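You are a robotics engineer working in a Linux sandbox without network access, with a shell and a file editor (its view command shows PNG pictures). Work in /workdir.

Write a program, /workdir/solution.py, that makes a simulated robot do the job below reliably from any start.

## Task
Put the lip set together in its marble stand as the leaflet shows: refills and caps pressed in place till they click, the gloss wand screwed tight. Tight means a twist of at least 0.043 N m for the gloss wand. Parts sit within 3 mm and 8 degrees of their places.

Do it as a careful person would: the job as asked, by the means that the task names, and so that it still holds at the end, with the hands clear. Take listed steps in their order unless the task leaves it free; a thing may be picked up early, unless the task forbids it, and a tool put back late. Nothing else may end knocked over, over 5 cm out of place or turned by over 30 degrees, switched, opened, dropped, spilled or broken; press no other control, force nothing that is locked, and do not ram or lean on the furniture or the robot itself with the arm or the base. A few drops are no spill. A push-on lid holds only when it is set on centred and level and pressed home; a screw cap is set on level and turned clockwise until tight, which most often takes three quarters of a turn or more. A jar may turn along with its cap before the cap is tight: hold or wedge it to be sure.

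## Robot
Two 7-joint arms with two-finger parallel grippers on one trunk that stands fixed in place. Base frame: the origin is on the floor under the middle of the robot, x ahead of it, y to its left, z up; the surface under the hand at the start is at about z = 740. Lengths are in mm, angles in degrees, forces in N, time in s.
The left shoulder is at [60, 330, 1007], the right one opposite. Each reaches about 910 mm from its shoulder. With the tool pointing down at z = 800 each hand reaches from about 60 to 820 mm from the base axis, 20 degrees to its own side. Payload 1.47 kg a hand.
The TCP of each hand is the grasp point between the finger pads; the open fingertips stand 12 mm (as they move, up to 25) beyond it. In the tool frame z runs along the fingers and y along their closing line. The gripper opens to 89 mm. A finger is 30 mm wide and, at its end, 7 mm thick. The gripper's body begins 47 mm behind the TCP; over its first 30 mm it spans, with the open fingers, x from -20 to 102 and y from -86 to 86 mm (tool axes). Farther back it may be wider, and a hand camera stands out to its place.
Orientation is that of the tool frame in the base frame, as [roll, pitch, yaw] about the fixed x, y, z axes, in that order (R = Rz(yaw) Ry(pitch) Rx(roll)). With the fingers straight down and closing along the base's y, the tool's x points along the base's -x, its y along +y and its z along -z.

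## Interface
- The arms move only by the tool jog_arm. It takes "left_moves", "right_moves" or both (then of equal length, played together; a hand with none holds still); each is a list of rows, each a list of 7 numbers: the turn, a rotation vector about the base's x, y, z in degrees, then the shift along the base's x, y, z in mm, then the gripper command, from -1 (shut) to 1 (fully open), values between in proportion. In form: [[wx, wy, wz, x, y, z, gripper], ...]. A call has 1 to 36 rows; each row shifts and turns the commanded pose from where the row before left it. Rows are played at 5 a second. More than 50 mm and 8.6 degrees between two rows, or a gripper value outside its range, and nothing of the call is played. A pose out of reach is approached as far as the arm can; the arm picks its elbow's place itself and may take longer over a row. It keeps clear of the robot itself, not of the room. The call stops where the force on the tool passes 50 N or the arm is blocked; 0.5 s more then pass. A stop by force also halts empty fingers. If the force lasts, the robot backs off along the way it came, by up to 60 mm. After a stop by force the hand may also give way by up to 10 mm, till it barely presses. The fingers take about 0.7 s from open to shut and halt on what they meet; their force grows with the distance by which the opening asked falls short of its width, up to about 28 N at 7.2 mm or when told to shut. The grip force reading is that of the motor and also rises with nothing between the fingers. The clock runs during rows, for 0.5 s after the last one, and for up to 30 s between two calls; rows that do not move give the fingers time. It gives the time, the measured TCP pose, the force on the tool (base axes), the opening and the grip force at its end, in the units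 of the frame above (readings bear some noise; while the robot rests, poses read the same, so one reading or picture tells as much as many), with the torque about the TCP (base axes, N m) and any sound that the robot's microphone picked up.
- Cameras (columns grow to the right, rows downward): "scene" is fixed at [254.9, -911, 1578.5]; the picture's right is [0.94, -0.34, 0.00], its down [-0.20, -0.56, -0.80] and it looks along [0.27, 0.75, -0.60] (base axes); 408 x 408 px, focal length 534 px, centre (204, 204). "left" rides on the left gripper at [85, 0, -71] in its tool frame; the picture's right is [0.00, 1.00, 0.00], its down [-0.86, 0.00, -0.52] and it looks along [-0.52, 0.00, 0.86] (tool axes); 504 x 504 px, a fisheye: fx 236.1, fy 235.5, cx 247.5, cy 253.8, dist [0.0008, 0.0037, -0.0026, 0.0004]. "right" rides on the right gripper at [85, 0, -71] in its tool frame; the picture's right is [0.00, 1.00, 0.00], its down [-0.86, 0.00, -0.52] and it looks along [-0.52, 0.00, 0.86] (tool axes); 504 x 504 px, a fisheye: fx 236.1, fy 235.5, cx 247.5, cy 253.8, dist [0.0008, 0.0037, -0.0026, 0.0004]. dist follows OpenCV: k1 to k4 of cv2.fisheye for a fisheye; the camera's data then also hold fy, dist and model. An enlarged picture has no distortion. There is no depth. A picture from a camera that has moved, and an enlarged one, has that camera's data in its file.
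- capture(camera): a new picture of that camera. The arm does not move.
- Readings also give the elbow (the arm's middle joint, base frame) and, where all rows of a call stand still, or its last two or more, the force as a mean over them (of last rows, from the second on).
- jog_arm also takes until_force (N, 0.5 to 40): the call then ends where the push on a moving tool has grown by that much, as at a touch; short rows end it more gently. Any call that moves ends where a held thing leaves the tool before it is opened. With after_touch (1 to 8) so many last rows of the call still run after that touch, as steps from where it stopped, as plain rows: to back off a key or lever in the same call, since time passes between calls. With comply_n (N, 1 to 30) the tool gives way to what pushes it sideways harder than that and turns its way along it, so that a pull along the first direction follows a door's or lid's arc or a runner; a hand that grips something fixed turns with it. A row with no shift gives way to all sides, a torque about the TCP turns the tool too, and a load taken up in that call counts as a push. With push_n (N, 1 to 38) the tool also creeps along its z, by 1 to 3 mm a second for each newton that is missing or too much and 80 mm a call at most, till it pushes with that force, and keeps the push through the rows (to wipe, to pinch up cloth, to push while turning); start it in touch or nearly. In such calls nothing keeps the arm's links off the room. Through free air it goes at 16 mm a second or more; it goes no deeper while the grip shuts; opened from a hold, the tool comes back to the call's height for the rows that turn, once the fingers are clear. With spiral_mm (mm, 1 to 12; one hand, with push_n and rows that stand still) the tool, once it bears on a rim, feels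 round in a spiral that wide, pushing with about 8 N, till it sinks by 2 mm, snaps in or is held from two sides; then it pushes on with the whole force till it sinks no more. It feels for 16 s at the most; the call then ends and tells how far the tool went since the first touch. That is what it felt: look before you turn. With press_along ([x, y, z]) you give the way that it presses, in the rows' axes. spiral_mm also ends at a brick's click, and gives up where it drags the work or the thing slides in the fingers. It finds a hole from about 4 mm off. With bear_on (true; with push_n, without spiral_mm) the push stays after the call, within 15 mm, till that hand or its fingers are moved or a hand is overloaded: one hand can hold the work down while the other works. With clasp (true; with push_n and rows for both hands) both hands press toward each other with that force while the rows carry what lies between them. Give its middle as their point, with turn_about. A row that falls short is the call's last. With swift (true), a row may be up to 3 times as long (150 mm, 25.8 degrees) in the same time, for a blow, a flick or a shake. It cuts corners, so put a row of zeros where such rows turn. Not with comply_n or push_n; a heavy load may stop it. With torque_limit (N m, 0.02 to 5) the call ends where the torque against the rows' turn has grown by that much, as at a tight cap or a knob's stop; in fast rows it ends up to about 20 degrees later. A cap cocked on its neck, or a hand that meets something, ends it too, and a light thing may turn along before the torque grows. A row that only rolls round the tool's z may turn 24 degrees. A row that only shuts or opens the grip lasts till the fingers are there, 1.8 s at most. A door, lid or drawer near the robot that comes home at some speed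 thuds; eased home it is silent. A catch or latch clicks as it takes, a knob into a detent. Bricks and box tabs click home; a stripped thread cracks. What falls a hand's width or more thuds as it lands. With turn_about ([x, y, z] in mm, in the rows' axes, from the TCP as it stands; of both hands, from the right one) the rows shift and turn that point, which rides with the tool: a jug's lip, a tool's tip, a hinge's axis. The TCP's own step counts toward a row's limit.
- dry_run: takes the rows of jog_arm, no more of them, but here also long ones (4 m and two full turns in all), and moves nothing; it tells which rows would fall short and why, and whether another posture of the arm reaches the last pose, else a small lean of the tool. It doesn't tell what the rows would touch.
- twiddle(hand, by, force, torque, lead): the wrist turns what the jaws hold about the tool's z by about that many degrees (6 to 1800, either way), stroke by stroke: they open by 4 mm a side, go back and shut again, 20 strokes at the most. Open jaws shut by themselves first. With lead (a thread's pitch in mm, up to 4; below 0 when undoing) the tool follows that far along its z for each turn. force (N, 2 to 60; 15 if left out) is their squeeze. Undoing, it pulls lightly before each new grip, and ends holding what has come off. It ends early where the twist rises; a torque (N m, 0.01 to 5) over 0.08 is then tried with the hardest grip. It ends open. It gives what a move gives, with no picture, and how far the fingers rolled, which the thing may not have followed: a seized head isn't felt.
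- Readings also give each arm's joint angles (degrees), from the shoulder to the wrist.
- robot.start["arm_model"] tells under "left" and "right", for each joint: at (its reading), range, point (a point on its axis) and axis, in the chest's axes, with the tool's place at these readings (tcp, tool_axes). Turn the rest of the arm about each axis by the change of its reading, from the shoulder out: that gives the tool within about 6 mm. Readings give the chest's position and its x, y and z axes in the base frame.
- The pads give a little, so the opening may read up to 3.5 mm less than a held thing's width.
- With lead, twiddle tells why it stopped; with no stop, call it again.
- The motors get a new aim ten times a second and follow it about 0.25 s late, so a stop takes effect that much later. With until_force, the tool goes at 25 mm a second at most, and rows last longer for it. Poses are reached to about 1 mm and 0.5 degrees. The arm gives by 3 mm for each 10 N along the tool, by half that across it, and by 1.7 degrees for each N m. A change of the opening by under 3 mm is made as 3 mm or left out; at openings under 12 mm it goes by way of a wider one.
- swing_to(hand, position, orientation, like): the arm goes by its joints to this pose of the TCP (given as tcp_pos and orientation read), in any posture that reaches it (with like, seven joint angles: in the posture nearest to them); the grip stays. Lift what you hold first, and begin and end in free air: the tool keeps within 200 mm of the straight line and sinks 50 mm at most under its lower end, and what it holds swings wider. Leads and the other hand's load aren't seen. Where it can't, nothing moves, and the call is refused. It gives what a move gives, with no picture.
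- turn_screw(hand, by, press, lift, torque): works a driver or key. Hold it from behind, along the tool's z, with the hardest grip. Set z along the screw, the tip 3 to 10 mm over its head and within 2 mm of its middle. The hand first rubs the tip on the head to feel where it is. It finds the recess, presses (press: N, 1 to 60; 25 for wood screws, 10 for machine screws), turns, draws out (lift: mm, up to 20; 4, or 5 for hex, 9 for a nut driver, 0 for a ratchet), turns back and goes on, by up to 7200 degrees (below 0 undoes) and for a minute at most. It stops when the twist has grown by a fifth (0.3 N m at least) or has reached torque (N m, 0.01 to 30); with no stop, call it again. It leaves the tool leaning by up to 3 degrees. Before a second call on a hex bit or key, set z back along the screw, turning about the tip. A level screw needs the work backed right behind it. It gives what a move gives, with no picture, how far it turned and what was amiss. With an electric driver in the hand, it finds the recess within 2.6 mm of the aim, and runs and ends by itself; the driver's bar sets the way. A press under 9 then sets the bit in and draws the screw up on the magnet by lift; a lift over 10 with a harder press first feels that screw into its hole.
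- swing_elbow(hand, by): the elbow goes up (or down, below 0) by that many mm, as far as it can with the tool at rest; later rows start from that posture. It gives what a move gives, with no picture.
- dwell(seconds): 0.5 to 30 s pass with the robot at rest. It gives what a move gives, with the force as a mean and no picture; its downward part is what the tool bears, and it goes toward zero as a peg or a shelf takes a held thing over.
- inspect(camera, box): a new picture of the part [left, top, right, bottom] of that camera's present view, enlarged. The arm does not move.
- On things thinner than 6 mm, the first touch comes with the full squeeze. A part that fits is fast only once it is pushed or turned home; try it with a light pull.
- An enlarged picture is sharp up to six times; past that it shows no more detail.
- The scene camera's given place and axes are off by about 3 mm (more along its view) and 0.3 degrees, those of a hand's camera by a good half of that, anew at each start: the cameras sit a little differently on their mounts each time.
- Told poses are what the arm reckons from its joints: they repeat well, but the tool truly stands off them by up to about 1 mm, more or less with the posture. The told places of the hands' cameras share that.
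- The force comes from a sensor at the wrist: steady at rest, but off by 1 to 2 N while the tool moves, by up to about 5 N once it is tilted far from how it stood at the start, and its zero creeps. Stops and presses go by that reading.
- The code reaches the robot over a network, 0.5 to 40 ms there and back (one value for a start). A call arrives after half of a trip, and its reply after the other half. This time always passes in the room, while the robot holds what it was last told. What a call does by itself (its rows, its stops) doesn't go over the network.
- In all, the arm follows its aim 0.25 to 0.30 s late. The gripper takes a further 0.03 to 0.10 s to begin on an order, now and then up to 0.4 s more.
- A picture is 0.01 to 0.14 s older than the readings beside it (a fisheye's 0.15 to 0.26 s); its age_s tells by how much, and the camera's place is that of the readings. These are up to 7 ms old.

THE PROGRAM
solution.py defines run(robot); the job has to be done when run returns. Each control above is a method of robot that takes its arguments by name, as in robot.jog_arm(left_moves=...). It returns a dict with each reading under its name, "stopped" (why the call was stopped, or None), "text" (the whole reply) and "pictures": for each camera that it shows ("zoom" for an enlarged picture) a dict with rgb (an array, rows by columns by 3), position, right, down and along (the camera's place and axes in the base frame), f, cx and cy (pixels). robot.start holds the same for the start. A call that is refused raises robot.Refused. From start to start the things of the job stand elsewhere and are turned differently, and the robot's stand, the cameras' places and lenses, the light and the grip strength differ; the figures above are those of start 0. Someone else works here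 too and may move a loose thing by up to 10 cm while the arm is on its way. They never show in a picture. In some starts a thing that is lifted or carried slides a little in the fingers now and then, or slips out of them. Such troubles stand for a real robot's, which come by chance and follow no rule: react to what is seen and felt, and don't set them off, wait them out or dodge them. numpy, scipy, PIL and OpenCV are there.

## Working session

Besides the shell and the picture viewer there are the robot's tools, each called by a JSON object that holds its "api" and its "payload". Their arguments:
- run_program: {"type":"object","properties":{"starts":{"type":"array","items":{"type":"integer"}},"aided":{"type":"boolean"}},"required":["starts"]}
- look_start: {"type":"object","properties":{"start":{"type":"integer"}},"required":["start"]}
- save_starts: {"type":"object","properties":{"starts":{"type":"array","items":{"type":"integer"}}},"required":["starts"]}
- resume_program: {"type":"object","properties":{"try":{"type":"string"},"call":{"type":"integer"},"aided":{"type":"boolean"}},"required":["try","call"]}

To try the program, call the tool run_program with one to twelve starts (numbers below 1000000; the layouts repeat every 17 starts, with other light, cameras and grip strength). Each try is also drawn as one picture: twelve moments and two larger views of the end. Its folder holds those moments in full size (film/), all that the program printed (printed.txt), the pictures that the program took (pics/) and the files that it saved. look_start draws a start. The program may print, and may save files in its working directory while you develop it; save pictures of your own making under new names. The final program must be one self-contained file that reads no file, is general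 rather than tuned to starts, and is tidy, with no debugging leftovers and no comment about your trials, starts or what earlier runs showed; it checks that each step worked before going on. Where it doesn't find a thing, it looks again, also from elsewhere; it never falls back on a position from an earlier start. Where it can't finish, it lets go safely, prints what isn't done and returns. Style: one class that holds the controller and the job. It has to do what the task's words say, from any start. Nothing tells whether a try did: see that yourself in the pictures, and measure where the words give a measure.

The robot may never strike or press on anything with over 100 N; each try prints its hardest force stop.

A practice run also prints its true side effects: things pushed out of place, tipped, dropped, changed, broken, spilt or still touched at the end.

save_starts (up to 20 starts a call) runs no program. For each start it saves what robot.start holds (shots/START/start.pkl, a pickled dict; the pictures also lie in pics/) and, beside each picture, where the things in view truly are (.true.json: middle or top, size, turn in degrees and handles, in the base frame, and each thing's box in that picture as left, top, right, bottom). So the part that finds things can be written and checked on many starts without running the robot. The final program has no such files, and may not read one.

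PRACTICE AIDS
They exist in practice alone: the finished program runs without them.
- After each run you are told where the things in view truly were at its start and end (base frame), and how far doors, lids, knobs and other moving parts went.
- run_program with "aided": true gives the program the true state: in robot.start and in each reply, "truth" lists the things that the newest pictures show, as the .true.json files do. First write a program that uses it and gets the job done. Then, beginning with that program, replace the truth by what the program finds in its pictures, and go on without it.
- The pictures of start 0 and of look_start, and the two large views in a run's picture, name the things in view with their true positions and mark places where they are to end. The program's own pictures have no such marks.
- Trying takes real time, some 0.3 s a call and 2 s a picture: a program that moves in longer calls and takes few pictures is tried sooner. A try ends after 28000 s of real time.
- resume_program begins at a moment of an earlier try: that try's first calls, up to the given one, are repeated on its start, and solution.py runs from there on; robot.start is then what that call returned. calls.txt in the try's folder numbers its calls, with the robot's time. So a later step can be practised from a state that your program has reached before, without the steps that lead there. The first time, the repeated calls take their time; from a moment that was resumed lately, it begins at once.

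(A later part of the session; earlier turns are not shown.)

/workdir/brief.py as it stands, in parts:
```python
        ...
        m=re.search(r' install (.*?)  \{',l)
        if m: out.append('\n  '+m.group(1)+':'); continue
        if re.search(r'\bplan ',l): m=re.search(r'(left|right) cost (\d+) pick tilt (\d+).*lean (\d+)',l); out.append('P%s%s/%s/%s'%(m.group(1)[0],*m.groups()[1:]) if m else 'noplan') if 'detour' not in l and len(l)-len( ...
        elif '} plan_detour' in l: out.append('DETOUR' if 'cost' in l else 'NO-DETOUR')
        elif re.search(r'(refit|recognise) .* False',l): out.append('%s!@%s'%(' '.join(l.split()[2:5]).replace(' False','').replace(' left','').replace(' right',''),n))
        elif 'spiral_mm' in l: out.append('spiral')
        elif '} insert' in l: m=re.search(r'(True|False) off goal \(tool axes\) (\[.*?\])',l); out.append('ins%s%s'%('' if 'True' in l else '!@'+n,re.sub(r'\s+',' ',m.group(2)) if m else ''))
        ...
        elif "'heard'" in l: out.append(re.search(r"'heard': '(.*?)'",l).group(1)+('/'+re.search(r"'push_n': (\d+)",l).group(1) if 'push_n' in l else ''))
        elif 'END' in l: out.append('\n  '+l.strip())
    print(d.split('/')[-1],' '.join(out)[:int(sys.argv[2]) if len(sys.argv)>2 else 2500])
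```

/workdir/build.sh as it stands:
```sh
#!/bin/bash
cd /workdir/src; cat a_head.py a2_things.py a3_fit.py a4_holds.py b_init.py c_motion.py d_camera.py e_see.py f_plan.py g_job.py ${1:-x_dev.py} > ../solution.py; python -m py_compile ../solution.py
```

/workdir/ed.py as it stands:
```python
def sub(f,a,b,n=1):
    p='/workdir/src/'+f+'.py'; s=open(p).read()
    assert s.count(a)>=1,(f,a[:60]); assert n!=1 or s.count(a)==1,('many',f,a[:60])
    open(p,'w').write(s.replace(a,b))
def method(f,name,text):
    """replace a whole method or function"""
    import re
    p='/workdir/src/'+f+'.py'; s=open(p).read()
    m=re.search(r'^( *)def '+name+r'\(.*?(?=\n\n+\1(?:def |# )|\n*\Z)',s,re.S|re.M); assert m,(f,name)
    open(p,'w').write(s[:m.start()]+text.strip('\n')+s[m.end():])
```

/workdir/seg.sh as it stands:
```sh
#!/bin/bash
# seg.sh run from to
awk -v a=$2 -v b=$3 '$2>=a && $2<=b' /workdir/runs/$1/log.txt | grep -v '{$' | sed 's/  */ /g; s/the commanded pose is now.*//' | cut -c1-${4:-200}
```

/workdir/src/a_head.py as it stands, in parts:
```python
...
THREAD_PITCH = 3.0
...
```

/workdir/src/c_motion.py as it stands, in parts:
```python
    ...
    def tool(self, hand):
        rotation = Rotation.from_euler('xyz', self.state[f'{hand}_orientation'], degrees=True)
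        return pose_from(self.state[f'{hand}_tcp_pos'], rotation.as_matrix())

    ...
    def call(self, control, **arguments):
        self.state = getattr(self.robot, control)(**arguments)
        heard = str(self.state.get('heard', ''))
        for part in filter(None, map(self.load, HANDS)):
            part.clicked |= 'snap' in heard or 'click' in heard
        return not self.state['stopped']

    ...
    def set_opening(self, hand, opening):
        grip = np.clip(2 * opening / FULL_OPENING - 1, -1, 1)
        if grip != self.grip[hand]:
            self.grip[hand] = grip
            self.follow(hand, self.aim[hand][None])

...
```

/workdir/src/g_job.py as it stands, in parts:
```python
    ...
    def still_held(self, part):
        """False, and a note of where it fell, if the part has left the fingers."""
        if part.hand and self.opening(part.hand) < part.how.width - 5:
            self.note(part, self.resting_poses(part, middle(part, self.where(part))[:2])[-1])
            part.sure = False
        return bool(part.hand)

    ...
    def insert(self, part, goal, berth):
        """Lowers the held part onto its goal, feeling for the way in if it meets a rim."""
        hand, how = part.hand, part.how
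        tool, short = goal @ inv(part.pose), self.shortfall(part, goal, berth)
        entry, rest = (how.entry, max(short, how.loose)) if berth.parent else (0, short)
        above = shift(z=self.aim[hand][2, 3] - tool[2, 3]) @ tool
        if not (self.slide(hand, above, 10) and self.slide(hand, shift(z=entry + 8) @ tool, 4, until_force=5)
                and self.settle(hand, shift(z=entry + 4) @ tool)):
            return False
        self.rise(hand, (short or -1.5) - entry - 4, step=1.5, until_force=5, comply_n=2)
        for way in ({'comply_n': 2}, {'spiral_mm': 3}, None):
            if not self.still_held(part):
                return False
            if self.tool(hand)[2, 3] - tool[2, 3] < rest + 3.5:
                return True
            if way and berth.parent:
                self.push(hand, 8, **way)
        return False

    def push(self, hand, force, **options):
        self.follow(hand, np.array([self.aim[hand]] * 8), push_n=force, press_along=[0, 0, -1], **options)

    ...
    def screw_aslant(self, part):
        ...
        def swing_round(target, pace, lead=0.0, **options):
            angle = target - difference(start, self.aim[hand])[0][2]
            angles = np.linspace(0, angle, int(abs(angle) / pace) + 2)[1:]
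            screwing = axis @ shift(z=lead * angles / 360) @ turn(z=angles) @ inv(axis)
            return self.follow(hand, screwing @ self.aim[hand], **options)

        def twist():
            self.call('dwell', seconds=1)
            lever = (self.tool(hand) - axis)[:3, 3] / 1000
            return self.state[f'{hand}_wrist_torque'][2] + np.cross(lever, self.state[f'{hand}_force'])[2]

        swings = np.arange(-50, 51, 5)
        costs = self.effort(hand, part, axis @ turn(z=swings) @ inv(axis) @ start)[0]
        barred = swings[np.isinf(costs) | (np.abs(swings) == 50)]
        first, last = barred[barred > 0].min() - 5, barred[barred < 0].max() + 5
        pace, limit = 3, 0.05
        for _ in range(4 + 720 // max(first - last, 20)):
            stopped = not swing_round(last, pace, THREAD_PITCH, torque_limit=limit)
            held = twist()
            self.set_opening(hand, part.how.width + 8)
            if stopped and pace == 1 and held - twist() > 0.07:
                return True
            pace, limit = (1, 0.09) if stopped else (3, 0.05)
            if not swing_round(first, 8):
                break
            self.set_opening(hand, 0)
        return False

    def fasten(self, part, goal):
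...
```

{"api": "run_program", "payload": {"starts": [17,23,25,26,27,29], "aided": true}}

```text
start 17: the program ran to its end; ended at 879 s after 567 calls; force stops 0; side effects: none; picture: runs/024_start17/film.png
truly, at the start (base frame, mm): marble lipstick stand middle [520.0, 128.0, 753.0], turned 40.0 degrees; lipstick case middle [780.0, -71.0, 762.0], turned -34.0 degrees; lipstick case middle [644.0, 331.0, 762.0], turned 54.0 degrees; lip gloss tube middle [779.0, 12.0, 772.0], turned -103.0 degrees; lipstick refill middle [607.0, -211.0, 778.0], turned -124.0 degrees; square lipstick cap middle [674.0, 189.0, 752.0], turned 85.0 degrees; lipstick refill middle [632.0, -175.0, 778.0], turned -124.0 degrees; square lipstick cap middle [686.0, -90.0, 752.0], turned 64.0 degrees; gloss wand middle [576.0, -258.0, 799.0], turned -124.0 degrees; refill holder middle [603.0, -218.0, 771.0], turned -124.0 degrees
truly, at the end (base frame, mm): marble lipstick stand middle [520.0, 126.0, 753.0], turned 39.0 degrees; lipstick case middle [480.0, 93.0, 770.0], turned 39.0 degrees; lipstick case middle [520.0, 126.0, 770.0], turned 39.0 degrees; lip gloss tube middle [560.0, 159.0, 780.0], turned -52.0 degrees; square lipstick cap middle [480.0, 93.0, 806.0], turned -141.0 degrees; square lipstick cap middle [520.0, 126.0, 806.0], turned -50.0 degrees; gloss wand middle [560.0, 159.0, 802.0], turned 127.0 degrees

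start 23: the program ran to its end; ended at 889 s after 570 calls; force stops 0; side effects: none; picture: runs/024_start23/film.png
truly, at the start (base frame, mm): marble lipstick stand middle [603.0, -16.0, 753.0], turned 9.0 degrees; lipstick case middle [730.0, 109.0, 762.0], turned 23.0 degrees; lipstick case middle [554.0, 227.0, 762.0], turned -97.0 degrees; lip gloss tube middle [719.0, -152.0, 772.0], turned -92.0 degrees; lipstick refill middle [583.0, -158.0, 778.0], turned -60.0 degrees; square lipstick cap middle [579.0, 79.0, 752.0], turned 20.0 degrees; lipstick refill middle [561.0, -120.0, 778.0], turned -60.0 degrees; square lipstick cap middle [395.0, 224.0, 752.0], turned -69.0 degrees; gloss wand middle [611.0, -207.0, 799.0], turned -60.0 degrees; refill holder middle [587.0, -165.0, 771.0], turned -60.0 degrees
truly, at the end (base frame, mm): marble lipstick stand middle [603.0, -16.0, 753.0], turned 9.0 degrees; lipstick case middle [552.0, -25.0, 770.0], turned 9.0 degrees; lipstick case middle [604.0, -16.0, 770.0], turned -81.0 degrees; lip gloss tube middle [655.0, -8.0, 780.0], turned -80.0 degrees; lipstick refill middle [552.0, -25.0, 790.0], turned -51.0 degrees; square lipstick cap middle [552.0, -25.0, 806.0], turned -81.0 degrees; lipstick refill middle [604.0, -16.0, 790.0], turned -37.0 degrees; square lipstick cap middle [604.0, -16.0, 806.0], turned 99.0 degrees; gloss wand middle [655.0, -8.0, 802.0], turned 105.0 degrees

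start 25: the program ran to its end; ended at 896 s after 573 calls; force stops 0; side effects: none; picture: runs/024_start25/film.png
truly, at the start (base frame, mm): marble lipstick stand middle [629.0, 183.0, 753.0], turned -57.0 degrees; lipstick case middle [558.0, 44.0, 762.0], turned 164.0 degrees; lipstick case middle [746.0, 71.0, 762.0], turned 143.0 degrees; lip gloss tube middle [659.0, -325.0, 772.0], turned -169.0 degrees; lipstick refill middle [546.0, -141.0, 778.0], turned -68.0 degrees; square lipstick cap middle [715.0, 333.0, 752.0], turned -164.0 degrees; lipstick refill middle [529.0, -101.0, 778.0], turned -68.0 degrees; square lipstick cap middle [501.0, 267.0, 752.0], turned -49.0 degrees; gloss wand middle [567.0, -193.0, 799.0], turned -68.0 degrees; refill holder middle [549.0, -149.0, 771.0], turned -68.0 degrees
truly, at the end (base frame, mm): marble lipstick stand middle [629.0, 183.0, 753.0], turned -57.0 degrees; lipstick case middle [601.0, 227.0, 770.0], turned -147.0 degrees; lipstick case middle [630.0, 183.0, 770.0], turned 123.0 degrees; lip gloss tube middle [658.0, 140.0, 780.0], turned -148.0 degrees; lipstick refill middle [601.0, 227.0, 790.0], turned -72.0 degrees; square lipstick cap middle [601.0, 227.0, 806.0], turned -147.0 degrees; lipstick refill middle [630.0, 183.0, 790.0], turned -27.0 degrees; square lipstick cap middle [630.0, 183.0, 806.0], turned -146.0 degrees; gloss wand middle [658.0, 140.0, 802.0], turned 121.0 degrees

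start 26: the program ran to its end; ended at 868 s after 560 calls; force stops 0; side effects: none; picture: runs/024_start26/film.png
truly, at the start (base frame, mm): marble lipstick stand middle [641.0, 34.0, 753.0], turned 0.0 degrees; lipstick case middle [594.0, -178.0, 762.0], turned 64.0 degrees; lipstick case middle [659.0, 299.0, 762.0], turned -132.0 degrees; lip gloss tube middle [557.0, -365.0, 772.0], turned 13.0 degrees; lipstick refill middle [747.0, -301.0, 778.0], turned -77.0 degrees; square lipstick cap middle [424.0, 5.0, 752.0], turned -121.0 degrees; lipstick refill middle [737.0, -259.0, 778.0], turned -77.0 degrees; square lipstick cap middle [483.0, -60.0, 752.0], turned 87.0 degrees; gloss wand middle [760.0, -356.0, 799.0], turned -77.0 degrees; refill holder middle [749.0, -309.0, 771.0], turned -77.0 degrees
truly, at the end (base frame, mm): marble lipstick stand middle [639.0, 33.0, 753.0], turned 1.0 degrees; lipstick case middle [587.0, 33.0, 770.0], turned 91.0 degrees; lipstick case middle [639.0, 33.0, 770.0], turned -179.0 degrees; lip gloss tube middle [691.0, 33.0, 780.0], turned 88.0 degrees; square lipstick cap middle [587.0, 33.0, 806.0], turned -90.0 degrees; square lipstick cap middle [639.0, 33.0, 806.0], turned 91.0 degrees; gloss wand middle [691.0, 33.0, 802.0], turned 149.0 degrees

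start 27: the program ran to its end; ended at 974 s after 642 calls; force stops 0; side effects: none; picture: runs/024_start27/film.png
truly, at the start (base frame, mm): marble lipstick stand middle [776.0, 270.0, 753.0], turned 55.0 degrees; lipstick case middle [867.0, 394.0, 762.0], turned -126.0 degrees; lipstick case middle [588.0, 167.0, 762.0], turned -30.0 degrees; lip gloss tube middle [507.0, 185.0, 772.0], turned -116.0 degrees; lipstick refill middle [694.0, -84.0, 778.0], turned -94.0 degrees; square lipstick cap middle [597.0, 336.0, 752.0], turned -28.0 degrees; lipstick refill middle [697.0, -40.0, 778.0], turned -94.0 degrees; square lipstick cap middle [771.0, 56.0, 752.0], turned -99.0 degrees; gloss wand middle [690.0, -140.0, 799.0], turned -94.0 degrees; refill holder middle [694.0, -92.0, 771.0], turned -94.0 degrees
truly, at the end (base frame, mm): marble lipstick stand middle [777.0, 270.0, 753.0], turned 55.0 degrees; lipstick case middle [747.0, 228.0, 770.0], turned -125.0 degrees; lipstick case middle [777.0, 270.0, 770.0], turned -35.0 degrees; lip gloss tube middle [806.0, 313.0, 780.0], turned -128.0 degrees; lipstick refill middle [747.0, 228.0, 790.0], turned -65.0 degrees; square lipstick cap middle [747.0, 228.0, 806.0], turned -125.0 degrees; lipstick refill middle [777.0, 270.0, 790.0], turned -50.0 degrees; square lipstick cap middle [777.0, 270.0, 806.0], turned 145.0 degrees; gloss wand middle [806.0, 313.0, 802.0], turned 128.0 degrees

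start 29: the program ran to its end; ended at 1084 s after 753 calls; force stops 0; side effects: none; picture: runs/024_start29/film.png
truly, at the start (base frame, mm): marble lipstick stand middle [645.0, -66.0, 753.0], turned 10.0 degrees; lipstick case middle [427.0, 258.0, 762.0], turned 111.0 degrees; lipstick case middle [723.0, 300.0, 762.0], turned -81.0 degrees; lip gloss tube middle [594.0, 47.0, 772.0], turned -30.0 degrees; lipstick refill middle [642.0, -249.0, 778.0], turned -60.0 degrees; square lipstick cap middle [520.0, 151.0, 752.0], turned -46.0 degrees; lipstick refill middle [620.0, -211.0, 778.0], turned -60.0 degrees; square lipstick cap middle [719.0, 95.0, 752.0], turned 175.0 degrees; gloss wand middle [670.0, -298.0, 799.0], turned -60.0 degrees; refill holder middle [646.0, -256.0, 771.0], turned -60.0 degrees
truly, at the end (base frame, mm): marble lipstick stand middle [646.0, -66.0, 753.0], turned 10.0 degrees; lipstick case middle [595.0, -75.0, 770.0], turned 100.0 degrees; lipstick case middle [646.0, -66.0, 770.0], turned -80.0 degrees; lip gloss tube middle [697.0, -57.0, 780.0], turned -82.0 degrees; square lipstick cap middle [595.0, -75.0, 806.0], turned -79.0 degrees; square lipstick cap middle [646.0, -66.0, 806.0], turned 100.0 degrees; gloss wand middle [697.0, -57.0, 802.0], turned 128.0 degrees
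```

```bash
cd /workdir && cp -r src src_v2 && python brief.py 024 1500; ls runs/024_start17 | grep -v fit_ | head -20
```

```text
024_start17 
  black case: Pr57/30/30 ins[-1.5 -0.6 -3.8] 
  pink case: Pl17/0/0 ins[ 0.1 -0. 0.1] 
  tube: Pl17/30/30 ins[-0.3 0.4 -0.5] 
  red refill: Pr12/0/0 spiral ins[ 0.2 -2.7 -1.2] snap/17 
  plum refill: Pr12/0/0 spiral ins[ 0.2 1.3 -1.8] snap/17 
  black cap: Pl25/30/60 ins[-1. -0.4 -1.1] snap/14 
  pink cap: Pr24/30/60 ins[-1.4 -0.9 -0.4] snap/10 
  wand: Pr8/15/15 ins[-1.4 0.5 -4.4] 
  black cap: 
  pink cap: 
  880  567 END real 472 wait 386 cpu 62 pics 116
024_start23 
  black case: Pl27/0/0 ins[-0.1 0. 0.4] 
  pink case: Pl17/0/0 ins[ 0. 0. -1.1] 
  tube: Pr3/0/0 ins[-0.2 0.3 0.2] 
  red refill: Pr11/0/0 ins[ 0.5 0. -1.7] snap/17 
  plum refill: Pr12/0/0 spiral ins[-2.2 0.5 -2.5] snap/17 
  black cap: noplan DETOUR refit black cap!@322 take!@323 recognise black cap!@332 
  black case: Pl22/30/60 SLIP@369 carry!@369 recognise black cap!@378 
  black case: Pl24/15/75 ins[ 1.7 0.6 -0.2] snap/10 
  pink cap: Pl29/15/75 spiral ins[ 0.5 -0.1 -1.3] 
  wand: Pr5/0/0 ins[ 0.5 0.3 -4.9] 
  black cap: 
  pink cap: 
  890  570 END real 479 wait 385 cpu 69 pics 140
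024_start25 
  black case: Pl17/0/0 ins[-0.1 0.3 0.5] 
  pink case: Pl30/15/15 ins[-0.2 0.3 -0.1] 
  tube: Pr14/15/15 ins[-0.3 -0.2 0. ] 
  red refill: Pl12/0/0 ins[ 0.3 -0.6 -1.6] snap/17 
  plum refill: Pl12/0/0 ins[ 0. -0.5 -1.5] snap/17 
  black cap: noplan DETOUR ins[-0.4 -0.4 0.4] 
  black case: Pl25/30/60 ins[-1.7 -0.5 -0.4] snap/14 
  pink cap: Pl25/15/75 ins[ 1.3 0.1 -0.2] snap/10 
  wand: Pl11/15/15 ins[ 1. 0.3 -4.4] 
  black cap: 
  pink cap: 
  896  573 END real 461 wait 381 cpu 62 pics 125
024_start26 
  black case: Pr17/0/0 ins[ 0.4 -0.4 0.7] 
  pink case: Pl17/0/0 ins[-0.1 -0.1 0.1] 
  tube: Pr9/15/15 ins[-0.1 -0.2 0.3] 
  red refill: Pr15/0/0 spiral ins[-3.4 1.8 -2.2] snap/17 
  plum refill: Pr14/0/0 ins[-0.4 -0.5 -1.7] snap/17 
  black cap: Pr20/15/75 ins[ 3.4 0.6 -1.3] snap/10 
  pink cap: Pl19/15/75 ins[ 1.7 -0.5 -0.9] snap/10 
  wand: Pr8/15/15 ins[ 1.4 -0.2 -4.7] 
  black cap: 
  pink cap: 
  868  560 END real 462 wait 383 cpu 55 pics 116
024_start27 
  black case: Pl56/75/75 ins[ 0. -0.2 0.2] 
  pink case: Pl30/15/15 ins[ 0.8 0.1 -0. ] 
  tube: Pl13/30/30 ins[0.1 0.1 0.3] 
  red refill: Pl25/30/30 ins[-1.1 0.3 -1.4] snap/17 
  plum refill: Pl21/15/15 ins[ 0.5 0.3 -1.2] snap/17 
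  black cap: Pl20/15/75 ins[ 1.6 0.1 -0.1] snap/14 
  pink cap: noplan NO-DETOUR noplan NO-DETOUR noplan DETOUR refit pink cap!@389 ins[ 0.9 -0.8 -0.6] 
  pink case: Pl24/15/75 ins[ 1.7 -0. -0.2] snap/10 
  wand: Pl15/30/30 ins[ 2.6 -0.4 -3.7] fasten!@562 Pl9/15/15 
  black cap: 
  pink cap: 
  974  642 END real 503 wait 410 cpu 68 pics 131
024_start29 
  black case: Pl19/0/0 ins[0.4 0.4 0. ] 
  pink case: Pl29/15/15 ins[ 0.5 -0.2 0.2] 
  tube: Pr9/15/15 ins[ 0.8 -0.3 0.5] 
  red refill: Pr11/0/0 spiral ins[-0.1 0.4 -1.6] snap/17 
  plum refill: Pr11/0/0 ins[-0.5 -0.5 -1.5] snap/17 
  black cap: Pr23/30/60 ins[-1. -0.7 -0.4] snap/10 
  pink cap: noplan DETOUR ins[ 0.5 0.8 -0.6] 
  pink case: Pl23/15/75 ins[ 1.4 -0.5 -0.2] snap/10 
  wand: Pr7/15/15 ins[-2.1 -0.7 -4.7] fasten!@574 Pr7/15/15 fasten!@677 Pr7/15/15 
  black cap: 
  pink cap: 
  1084  753 END real 532 wait 446 cpu 65 pics 137
calls.txt
film
film.png
log.txt
pics
printed.txt
solution.py
```

```bash
cd /workdir && ./seg.sh 024_start29 520 753 170 | grep -E "dwell|jog_arm|fasten|screw|recognise wand" | sed 's/the torque against.*//; s/> jog_arm//; s/> dwell//' | head -90
```

```text
 779 520  [695.5, -59.2, 849.5] F [-1.0, -0.3, -0.3] T [-0.01, -0.03, 0.01] w 19.2 g 28.1 
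 789 524  {'torque_limit': 0.05} [695.7, -59.0, 849.9] F [-0.9, -0.3, -0.3] T [0.0, 0.01, 0.01] w 19.2 g 27.7 
 791 525  [695.7, -59.2, 849.8] F [-0.7, 0.0, -0.4] T [0.03, -0.02, 0.0] w 19.2 g 28.7 
 801 529  {'torque_limit': 0.05} [695.8, -58.8, 849.5] F [-0.9, 0.1, -0.2] T [0.03, 0.05, 0.01] w 19.2 g 28.1 
 803 530  [695.8, -58.9, 849.4] F [-0.7, 0.0, -0.2] T [-0.01, 0.06, 0.02] w 19.2 g 28.1 
 814 534  {'torque_limit': 0.05} [697.2, -59.4, 849.3] F [-0.8, -0.1, -0.2] T [-0.02, -0.01, -0.01] w 19.2 g 28.3 the torque grew by the amount asked; the comman
 816 535  [697.1, -59.0, 848.9] F [-0.3, 0.1, -0.2] T [0.0, -0.03, 0.0] w 19.2 g 28.0 
 828 539  {'torque_limit': 0.09} [698.5, -58.8, 849.4] F [-1.0, -0.3, 0.0] T [0.0, 0.04, 0.02] w 18.8 g 27.7 the torque grew by the amount asked; the commanded p
 829 540  [698.4, -58.8, 849.3] F [-0.6, 0.1, 0.2] T [0.0, 0.03, 0.02] w 18.8 g 28.0 
 832 542  [698.4, -58.8, 849.3] F [0.0, 0.1, 0.1] T [0.01, 0.01, -0.01] w 26.8 g 0.0 
 835 545  {'torque_limit': 0.09} [698.8, -58.3, 849.0] F [-1.1, -0.5, 0.0] T [0.06, -0.02, 0.02] w 18.8 g 28.4 the torque grew by the amount asked; the commanded
 836 546  [698.9, -58.4, 849.0] F [-1.2, -0.3, -0.2] T [0.05, -0.01, 0.02] w 18.8 g 27.7 
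 839 548  [698.9, -58.4, 849.0] F [-0.4, -0.3, -0.2] T [0.06, -0.05, -0.01] w 26.8 g 0.0 
 841 551  {'torque_limit': 0.09} [698.2, -58.4, 848.9] F [-0.8, -0.3, -0.3] T [0.05, -0.02, 0.0] w 18.8 g 28.3 the torque grew by the amount asked; the commanded
 843 552  [698.2, -58.5, 848.9] F [-0.8, -0.3, -0.4] T [0.05, -0.02, 0.01] w 18.8 g 27.8 
 845 554  [698.2, -58.5, 848.9] F [-0.3, -0.2, -0.4] T [0.05, -0.05, -0.01] w 26.8 g 0.0 
 848 557  {'torque_limit': 0.09} [697.9, -58.4, 848.8] F [-0.9, -0.1, -0.1] T [0.02, -0.03, 0.0] w 18.8 g 27.6 the torque grew by the amount asked; the commanded
 850 558  [697.9, -58.4, 848.8] F [-0.8, -0.1, -0.1] T [0.03, -0.04, -0.01] w 18.8 g 27.9 
 852 560  [697.9, -58.4, 848.8] F [-0.4, -0.1, -0.1] T [0.02, -0.05, -0.01] w 26.8 g 0.0 
 855 563  {'torque_limit': 0.09} [697.8, -58.4, 849.0] F [-0.9, -0.4, -0.1] T [0.07, -0.06, 0.0] w 18.8 g 28.4 the torque grew by the amount asked; the commanded
 857 564  [697.8, -58.4, 849.0] F [-0.6, -0.4, -0.3] T [0.06, -0.08, 0.0] w 18.8 g 27.5 
 859 566  [697.8, -58.4, 849.0] F [-0.4, -0.4, -0.4] T [0.08, -0.06, -0.01] w 26.5 g 0.1 
 862 569  {'torque_limit': 0.09} [697.6, -58.4, 848.9] F [-0.5, 0.0, -0.2] T [-0.01, -0.03, 0.01] w 18.8 g 27.9 the torque grew by the amount asked; the commande
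 864 570  [697.7, -58.4, 848.9] F [-0.6, -0.1, -0.3] T [0.0, -0.03, 0.01] w 18.8 g 28.1 
 866 572  [697.7, -58.4, 848.9] F [-0.2, 0.0, -0.3] T [0.01, -0.04, 0.0] w 27.5 g 0.0 
 868 574 } screw_aslant wand False
 868 574 } fasten wand False
 886 589 recognise wand True [0.91/0.86/0.5] moved [-0.3 0. 0.4] -> [696.7 -56.6 801.1] lean 0.2 in tube err [-0.3 0.4 -0.9] tilt 0
 899 601  {'torque_limit': 0.05} [693.0, -54.3, 845.1] F [0.1, 0.0, -0.1] T [0.03, -0.01, 0.01] w 18.8 g 28.2 the torque grew by the amount asked; the commanded 
 901 602  [693.1, -54.2, 845.0] F [0.0, 0.0, 0.0] T [0.02, 0.0, 0.01] w 18.8 g 27.8 
 905 606  {'torque_limit': 0.09} [692.5, -57.3, 844.9] F [-0.1, -0.1, -0.1] T [0.0, -0.04, 0.01] w 18.8 g 27.5 the torque grew by the amount asked; the commanded
 907 607  [692.5, -57.4, 844.9] F [-0.3, 0.1, -0.2] T [0.01, -0.05, 0.0] w 18.8 g 27.7 
 909 609  [692.5, -57.4, 844.9] F [-0.3, 0.0, -0.2] T [0.01, -0.04, 0.0] w 26.5 g 0.1 
 912 612  {'torque_limit': 0.09} [692.5, -57.3, 845.0] F [-0.4, 0.0, 0.1] T [0.02, -0.05, 0.04] w 18.8 g 27.6 the torque grew by the amount asked; the commanded 
 914 613  [692.5, -57.4, 845.0] F [-0.3, 0.0, -0.1] T [0.04, -0.04, 0.04] w 18.8 g 28.2 
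 916 615  [692.5, -57.4, 845.0] F [-0.4, -0.1, 0.0] T [0.02, -0.04, 0.0] w 27.5 g 0.1 
 919 618  {'torque_limit': 0.09} [692.5, -57.4, 845.0] F [0.0, -0.2, -0.2] T [0.05, 0.0, 0.06] w 18.8 g 27.9 the torque grew by the amount asked; the commanded p
 920 619  [692.5, -57.4, 845.0] F [-0.1, -0.1, -0.3] T [0.06, -0.01, 0.05] w 18.8 g 28.1 
 922 621  [692.5, -57.5, 845.0] F [0.0, -0.3, -0.3] T [0.07, -0.01, 0.01] w 27.5 g 0.0 
 925 624  {'torque_limit': 0.09} [692.5, -57.5, 845.0] F [-0.5, 0.2, -0.2] T [0.02, -0.06, 0.01] w 18.8 g 27.6 the torque grew by the amount asked; the commanded
 927 625  [692.5, -57.5, 845.0] F [-0.4, 0.2, -0.1] T [0.03, -0.06, 0.0] w 18.8 g 27.8 
 929 627  [692.4, -57.5, 845.0] F [-0.5, -0.1, -0.2] T [0.01, -0.08, 0.0] w 27.5 g 0.0 
 932 630  {'torque_limit': 0.09} [692.5, -57.4, 845.0] F [-0.1, -0.1, 0.1] T [0.06, -0.03, 0.01] w 18.8 g 27.9 the torque grew by the amount asked; the commanded
 933 631  [692.5, -57.5, 845.0] F [-0.1, -0.1, 0.1] T [0.04, -0.02, 0.01] w 18.8 g 27.5 
 936 633  [692.4, -57.5, 845.0] F [-0.3, -0.2, 0.1] T [0.05, -0.04, 0.01] w 26.5 g 0.0 
 939 636  {'torque_limit': 0.09} [692.4, -57.3, 845.0] F [-0.2, -0.3, -0.4] T [0.04, -0.07, 0.02] w 18.8 g 28.5 the torque grew by the amount asked; the commande
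 940 637  [692.4, -57.3, 845.0] F [-0.3, -0.1, -0.3] T [0.06, -0.08, 0.01] w 18.8 g 28.0 
 943 639  [692.4, -57.3, 845.0] F [-0.4, -0.2, -0.3] T [0.04, -0.06, 0.0] w 26.5 g 0.2 
 946 642  {'torque_limit': 0.09} [692.4, -57.2, 845.0] F [0.0, -0.5, -0.3] T [0.07, -0.06, 0.01] w 18.8 g 27.9 the torque grew by the amount asked; the commanded
 947 643  [692.4, -57.3, 845.0] F [-0.2, -0.3, -0.4] T [0.09, -0.05, 0.01] w 18.8 g 28.3 
 949 645  [692.4, -57.3, 845.0] F [-0.2, -0.4, -0.4] T [0.08, -0.06, 0.01] w 26.5 g 0.1 
 952 648  {'torque_limit': 0.09} [692.5, -57.3, 845.1] F [-0.4, -0.6, -0.1] T [0.1, -0.06, 0.04] w 18.8 g 27.9 the torque grew by the amount asked; the commanded
 954 649  [692.5, -57.3, 845.0] F [-0.5, -0.4, -0.2] T [0.1, -0.08, 0.03] w 18.8 g 27.5 
 956 651  [692.5, -57.3, 845.0] F [-0.4, -0.6, -0.2] T [0.1, -0.06, 0.02] w 26.8 g 0.1 
 959 654  {'torque_limit': 0.09} [692.5, -57.2, 845.1] F [0.0, -0.1, -0.1] T [0.08, -0.01, 0.01] w 18.8 g 27.8 the torque grew by the amount asked; the commanded
 960 655  [692.5, -57.3, 845.1] F [-0.1, 0.0, -0.1] T [0.07, 0.0, 0.01] w 18.8 g 27.6 
 963 657  [692.5, -57.2, 845.2] F [-0.1, -0.2, -0.1] T [0.05, -0.01, 0.0] w 27.5 g 0.0 
 965 660  {'torque_limit': 0.09} [692.5, -57.2, 845.2] F [-0.3, -0.6, 0.0] T [0.1, -0.06, 0.02] w 18.8 g 28.4 the torque grew by the amount asked; the commanded 
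 967 661  [692.4, -57.2, 845.2] F [-0.4, -0.5, -0.1] T [0.1, -0.06, 0.02] w 18.8 g 28.2 
 969 663  [692.4, -57.2, 845.2] F [-0.4, -0.6, -0.1] T [0.1, -0.05, 0.02] w 26.5 g 0.1 
 972 666  {'torque_limit': 0.09} [692.4, -57.1, 845.2] F [0.0, 0.0, -0.1] T [0.0, -0.02, 0.04] w 18.8 g 27.7 the torque grew by the amount asked; the commanded p
 974 667  [692.4, -57.1, 845.2] F [-0.1, -0.1, -0.1] T [0.02, -0.02, 0.03] w 18.8 g 28.0 
 976 669  [692.4, -57.1, 845.3] F [-0.1, 0.0, -0.1] T [0.0, -0.01, 0.0] w 26.5 g 0.1 
 979 672  {'torque_limit': 0.09} [692.4, -57.2, 845.3] F [-0.3, -0.3, -0.1] T [0.07, -0.02, 0.01] w 18.8 g 27.9 the torque grew by the amount asked; the commande
 980 673  [692.4, -57.2, 845.3] F [-0.2, -0.1, -0.2] T [0.06, -0.01, 0.0] w 18.8 g 27.9 
 983 675  [692.4, -57.2, 845.3] F [-0.2, -0.2, -0.1] T [0.05, -0.01, 0.01] w 27.5 g 0.1 
 985 677 } screw_aslant wand False
 985 677 } fasten wand False
 1002 692 recognise wand True [0.93/0.83/0.5] moved [ 0. -0.1 0.1] -> [696.8 -56.6 801.1] lean 0.2 in tube err [-0.2 0.4 -0.9] tilt 0
 1019 705  {'torque_limit': 0.05} [693.2, -55.0, 845.2] F [0.2, -0.8, 0.4] T [0.04, -0.02, 0.01] w 18.8 g 28.1 the torque grew by the amount asked; the commanded
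 1021 706  [693.1, -54.5, 845.2] F [-0.1, -0.4, 0.2] T [0.01, -0.01, 0.01] w 18.8 g 28.3 
 1026 710  {'torque_limit': 0.09} [693.3, -58.2, 844.9] F [-0.4, -0.3, 0.0] T [0.01, -0.07, 0.1] w 18.8 g 27.6 the torque grew by the amount asked; the commanded
 1028 711  [693.3, -58.2, 844.9] F [-0.3, -0.2, 0.0] T [0.04, -0.06, 0.1] w 18.8 g 28.1 
 1030 713  [693.3, -58.2, 844.9] F [-0.4, -0.3, 0.0] T [0.05, -0.07, 0.0] w 27.5 g 0.0 
 1030 713 } screw_aslant wand True
 1030 713 } fasten wand True
 1046 728 recognise wand True [0.92/0.88/0.5] moved [ 0. 0.1 -0.2] -> [696.9 -56.8 801.3] lean 0.1 in tube err [-0.1 0.2 -0.7] tilt 0
```

```bash
cd /workdir && awk '/install red refill  \{/,/install plum refill  \{/' runs/024_start26/log.txt | sed 's/  */ /g' | cut -c1-230 | grep -v '{$'; echo;  awk '/install red refill  \{/,/install plum refill  \{/' runs/024_start17/log.txt | sed 's/  */ /g' | cut -c1-230 | grep -v '{$' | grep -A12 lookout
```

```text
 326 220 recognise holder True [0.96/0.96/0.5] moved [-0.1 -0.2 0. ] -> [ 748.8 -308.6 771.6] lean 0.1 in None err [-0.2 0.4 0.6] tilt 0
 326 220 recognise red refill True [0.95/0.53/0.5] moved [ 0.2 -0.1 -0.2] -> [ 747.2 -300.8 778.1] lean 0.0 in holder err [0.2 0.2 0.1] tilt 0
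 326 220 } locate red refill True
 326 220 plan red refill right cost 15 pick tilt 0 hold [ 0. 0. 64.5] lean 0 cpu 0.7
 332 224 refit red refill right True [0.97/0.39/0.5] moved [-0.1 0.2 0.2] -> [ 747. -300.6 778.2] lean 0.1 in holder err [0. 0.4 0.2] tilt 0
 336 227 refit red refill right True [0.94/0.68/0.5] moved [ 0.1 -0.2 0. ] -> [ 747.1 -300.9 778.3] lean 0.2 in holder err [0.1 0.1 0.3] tilt 0
 342 232 } take red refill True
 342 232 lookout red refill offset [-8.8 -6. 71.2] tilt 0 cam down cpu 0.2
 352 238 refit red refill right True [1.00/0.51/0.5] moved [-0.3 0. -0.1] -> [581.4 28.1 860.3] lean 0.3 in right err [-0.6 0.1 0.3] tilt 1
 353 240 refit black case right True [0.97/0.37/0.1] moved [-0.5 -0. 0.2] -> [589.1 34.3 769.8] lean 0.2 in stand err [ 0.1 0.3 -0.2] tilt 0
 361 246 > jog_arm {'comply_n': 2} [589.1, 34.8, 853.9] F [0.3, -0.1, -0.5] T [0.0, 0.06, 0.0] w 14.1 g 28.1 the force on the tool changed by as much as was asked; the c 
 363 247 > jog_arm {'push_n': 8, 'comply_n': 2} [589.3, 34.7, 825.7] F [-0.6, -0.5, -0.5] T [0.05, -0.05, 0.01] w 14.1 g 27.9 
 380 248 > jog_arm {'push_n': 8, 'spiral_mm': 3} [583.8, 35.2, 821.7] F [-1.2, -6.7, 9.0] T [-0.24, 0.17, 0.0] w 13.6 g 27.9 {'the right tool went since the first touch': [-5.8, 0.5, -0.1]}
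 380 248 } insert red refill True off goal (tool axes) [-3.4 1.8 -2.2] base [-3.7 1.2 2.1]
 380 248 } deliver red refill 
 382 249 > jog_arm {'push_n': 10, 'comply_n': 2} [583.1, 34.1, 821.3] F [0.2, -2.2, 10.0] T [-0.02, 0.09, -0.01] w 13.6 g 27.9 
 384 250 > jog_arm {'push_n': 14, 'comply_n': 2} [583.6, 33.7, 820.9] F [0.5, -2.2, 13.5] T [-0.05, 0.17, -0.02] w 14.1 g 27.5 
 387 251 > jog_arm {'push_n': 17, 'comply_n': 2} [584.4, 32.9, 820.1] F [0.5, -1.5, 15.2] T [-0.11, 0.1, -0.02] w 14.1 g 27.7 {'heard': 'snap'}
 387 251 } fasten red refill True
 390 253 let_go red refill None
 390 253 still_held red refill False
 404 265 recognise stand True [0.84/0.99/0.5] moved [-2.3 -0.6 0.5] -> [638.3 33.4 753.4] lean 0.2 in None err [-0.7 0.4 0.4] tilt 0
 404 265 recognise red refill True [0.86/0.76/0.5] moved [-0.4 0. 0.2] -> [586.5 33.2 790.2] lean 0.2 in black case err [-0.5 0.2 0.2] tilt 0
 404 265 } locate red refill True
 404 265 } install red refill True

 357 238 lookout red refill offset [ 0. 0. 71.1] tilt 0 cam up cpu 0.2
 366 244 refit red refill right True [1.00/0.84/0.5] moved [-0.2 0.1 -0. ] -> [480.5 93.6 860.5] lean 0.1 in right err [ 0.5 -0.4 0.5] tilt 0
 367 246 refit black case right True [0.92/0.44/0.6] moved [ 0.9 -0.3 0.1] -> [481.2 94.2 770.2] lean 0.1 in stand err [1.2 0.2 0.2] tilt 0
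 374 252 > jog_arm {'comply_n': 2} [482.0, 94.8, 855.8] F [-0.1, -0.5, 0.5] T [0.0, 0.02, 0.0] w 14.1 g 28.1 the force on the tool changed by as much as was asked; the c 
 376 253 > jog_arm {'push_n': 8, 'comply_n': 2} [481.3, 94.1, 848.7] F [0.0, 0.3, -0.1] T [-0.07, 0.0, 0.0] w 14.1 g 27.9 
 395 254 > jog_arm {'push_n': 8, 'spiral_mm': 3} [477.3, 93.5, 821.7] F [4.2, -2.2, 9.4] T [-0.13, -0.15, 0.0] w 14.1 g 28.3 {'the right tool went since the first touch': [-3.9, -0.5, -0.4]}
 395 254 } insert red refill True off goal (tool axes) [ 0.2 -2.7 -1.2] base [-2.7 -0.2 1.2]
 395 254 } deliver red refill 
 398 255 > jog_arm {'push_n': 10, 'comply_n': 2} [478.2, 93.4, 821.4] F [1.9, -0.8, 9.8] T [-0.05, -0.01, 0.0] w 14.1 g 28.5 
 400 256 > jog_arm {'push_n': 14, 'comply_n': 2} [478.5, 93.7, 821.2] F [1.1, -1.4, 13.6] T [-0.07, -0.03, 0.0] w 14.1 g 27.9 
 402 257 > jog_arm {'push_n': 17, 'comply_n': 2} [478.7, 93.5, 820.5] F [0.0, -2.1, 17.1] T [-0.1, 0.01, 0.0] w 14.1 g 28.0 {'heard': 'snap'}
 402 257 } fasten red refill True
 405 259 let_go red refill None
```

```bash
cd /workdir && cat > e2.py <<'E'
from ed import *
sub('g_job',"""        for way in ({'comply_n': 2}, {'spiral_mm': 3}, None):
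            if not self.still_held(part):
                return False
            if self.tool(hand)[2, 3] - tool[2, 3] < rest + 3.5:
                return True
            if way and berth.parent:
                self.push(hand, 8, **way)
        return False
""","""        heights = [np.inf, np.inf]
        while self.still_held(part):
            heights.append(self.tool(hand)[2, 3] - tool[2, 3])
            if heights[-1] < rest + 3.5:
                return True
            if berth.parent is None or heights[-1] > heights[-3] - 1:
                break
            stuck = heights[-1] > heights[-2] - 1
            self.push(hand, 8, **({'spiral_mm': 3} if stuck else {'comply_n': 2}))
        return False
""")
sub('g_job',"""        def twist():
            self.call('dwell', seconds=1)
            lever = (self.tool(hand) - axis)[:3, 3] / 1000
            return self.state[f'{hand}_wrist_torque'][2] + np.cross(lever, self.state[f'{hand}_force'])[2]

""","")
sub('g_job',"""        pace, limit = 3, 0.05
        for _ in range(4 + 720 // max(first - last, 20)):
            stopped = not swing_round(last, pace, THREAD_PITCH, torque_limit=limit)
            held = twist()
            self.set_opening(hand, part.how.width + 8)
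            if stopped and pace == 1 and held - twist() > 0.07:
                return True
            pace, limit = (1, 0.09) if stopped else (3, 0.05)
            if not swing_round(first, 8):
                break
            self.set_opening(hand, 0)
        return False
""","""        stalls = 0
        for _ in range(4 + 720 // max(first - last, 20)):
            # Once the thread resists, slow strokes draw it tight, till they too stall twice in a row.
            pace, limit = (1, 0.09) if stalls else (3, 0.05)
            stalls = 0 if swing_round(last, pace, THREAD_PITCH, torque_limit=limit) else stalls + 1
            self.set_opening(hand, part.how.width + 8)
            if stalls == 3 or not swing_round(first, 8):
                break
            self.set_opening(hand, 0)
        return stalls == 3
""")
s=open('brief.py').read()
s=s.replace("elif 'spiral_mm' in l: out.append('spiral')","elif 'spiral_mm' in l: out.append('spiral@'+n+('+snap' if 'snap' in l else ''))\n        elif 'torque_limit' in l: out.append('s' if 'grew' in l else '.')\n        elif 'twiddle' in l: out.append('tw%s'%re.search(r\"rolled': ([\\d]+)\",l).group(1))\n        elif 'put_down' in l and '}' in l: out.append('PUTDOWN@'+n)")
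s=s.replace("out.append('\\n  '+m.group(1)+':')","out.append('| '+''.join(w[:4 if i or len(m.group(1).split())==1 else 1] for i,w in enumerate(m.group(1).split()))+':')")
s=s.replace("elif 'END' in l: out.append('\\n  '+l.strip())","elif 'END' in l: out.append('| grip %s END %s'%(max([float(x) for x in re.findall(r' g ([\\d.]+)',' '.join(L))] or [0]),l.split()[0]))")
open('brief.py','w').write(s)
E
python e2.py && ./build.sh && python brief.py 024 | tail -2
```

```text
024_start27 | bcase: Pl56/75/75 ins[ 0. -0.2 0.2] | pcase: Pl30/15/15 ins[ 0.8 0.1 -0. ] | tube: Pl13/30/30 ins[0.1 0.1 0.3] | rrefi: Pl25/30/30 ins[-1.1 0.3 -1.4] snap/17 | prefi: Pl21/15/15 ins[ 0.5 0.3 -1.2] snap/17 | bcap: Pl20/15/75 ins[ 1.6 0.1 -0.1] snap/14 | pcap: noplan NO-DETOUR noplan NO-DETOUR noplan DETOUR refit pink cap!@389 ins[ 0.9 -0.8 -0.6] | pcase: Pl24/15/75 ins[ 1.7 -0. -0.2] snap/10 | wand: Pl15/30/30 ins[ 2.6 -0.4 -3.7] . . . . . . s s s s s s fasten!@562 Pl9/15/15 s s s | bcap: | pcap: | grip 28.7 END 974
024_start29 | bcase: Pl19/0/0 ins[0.4 0.4 0. ] | pcase: Pl29/15/15 ins[ 0.5 -0.2 0.2] | tube: Pr9/15/15 ins[ 0.8 -0.3 0.5] | rrefi: Pr11/0/0 spiral@242 ins[-0.1 0.4 -1.6] snap/17 | prefi: Pr11/0/0 ins[-0.5 -0.5 -1.5] snap/17 | bcap: Pr23/30/60 ins[-1. -0.7 -0.4] snap/10 | pcap: noplan DETOUR ins[ 0.5 0.8 -0.6] | pcase: Pl23/15/75 ins[ 1.4 -0.5 -0.2] snap/10 | wand: Pr7/15/15 ins[-2.1 -0.7 -4.7] . . . . . . . . s s s s s s s fasten!@574 Pr7/15/15 s s s s s s s s s s s s s fasten!@677 Pr7/15/15 s s | bcap: | pcap: | grip 28.9 END 1084
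```

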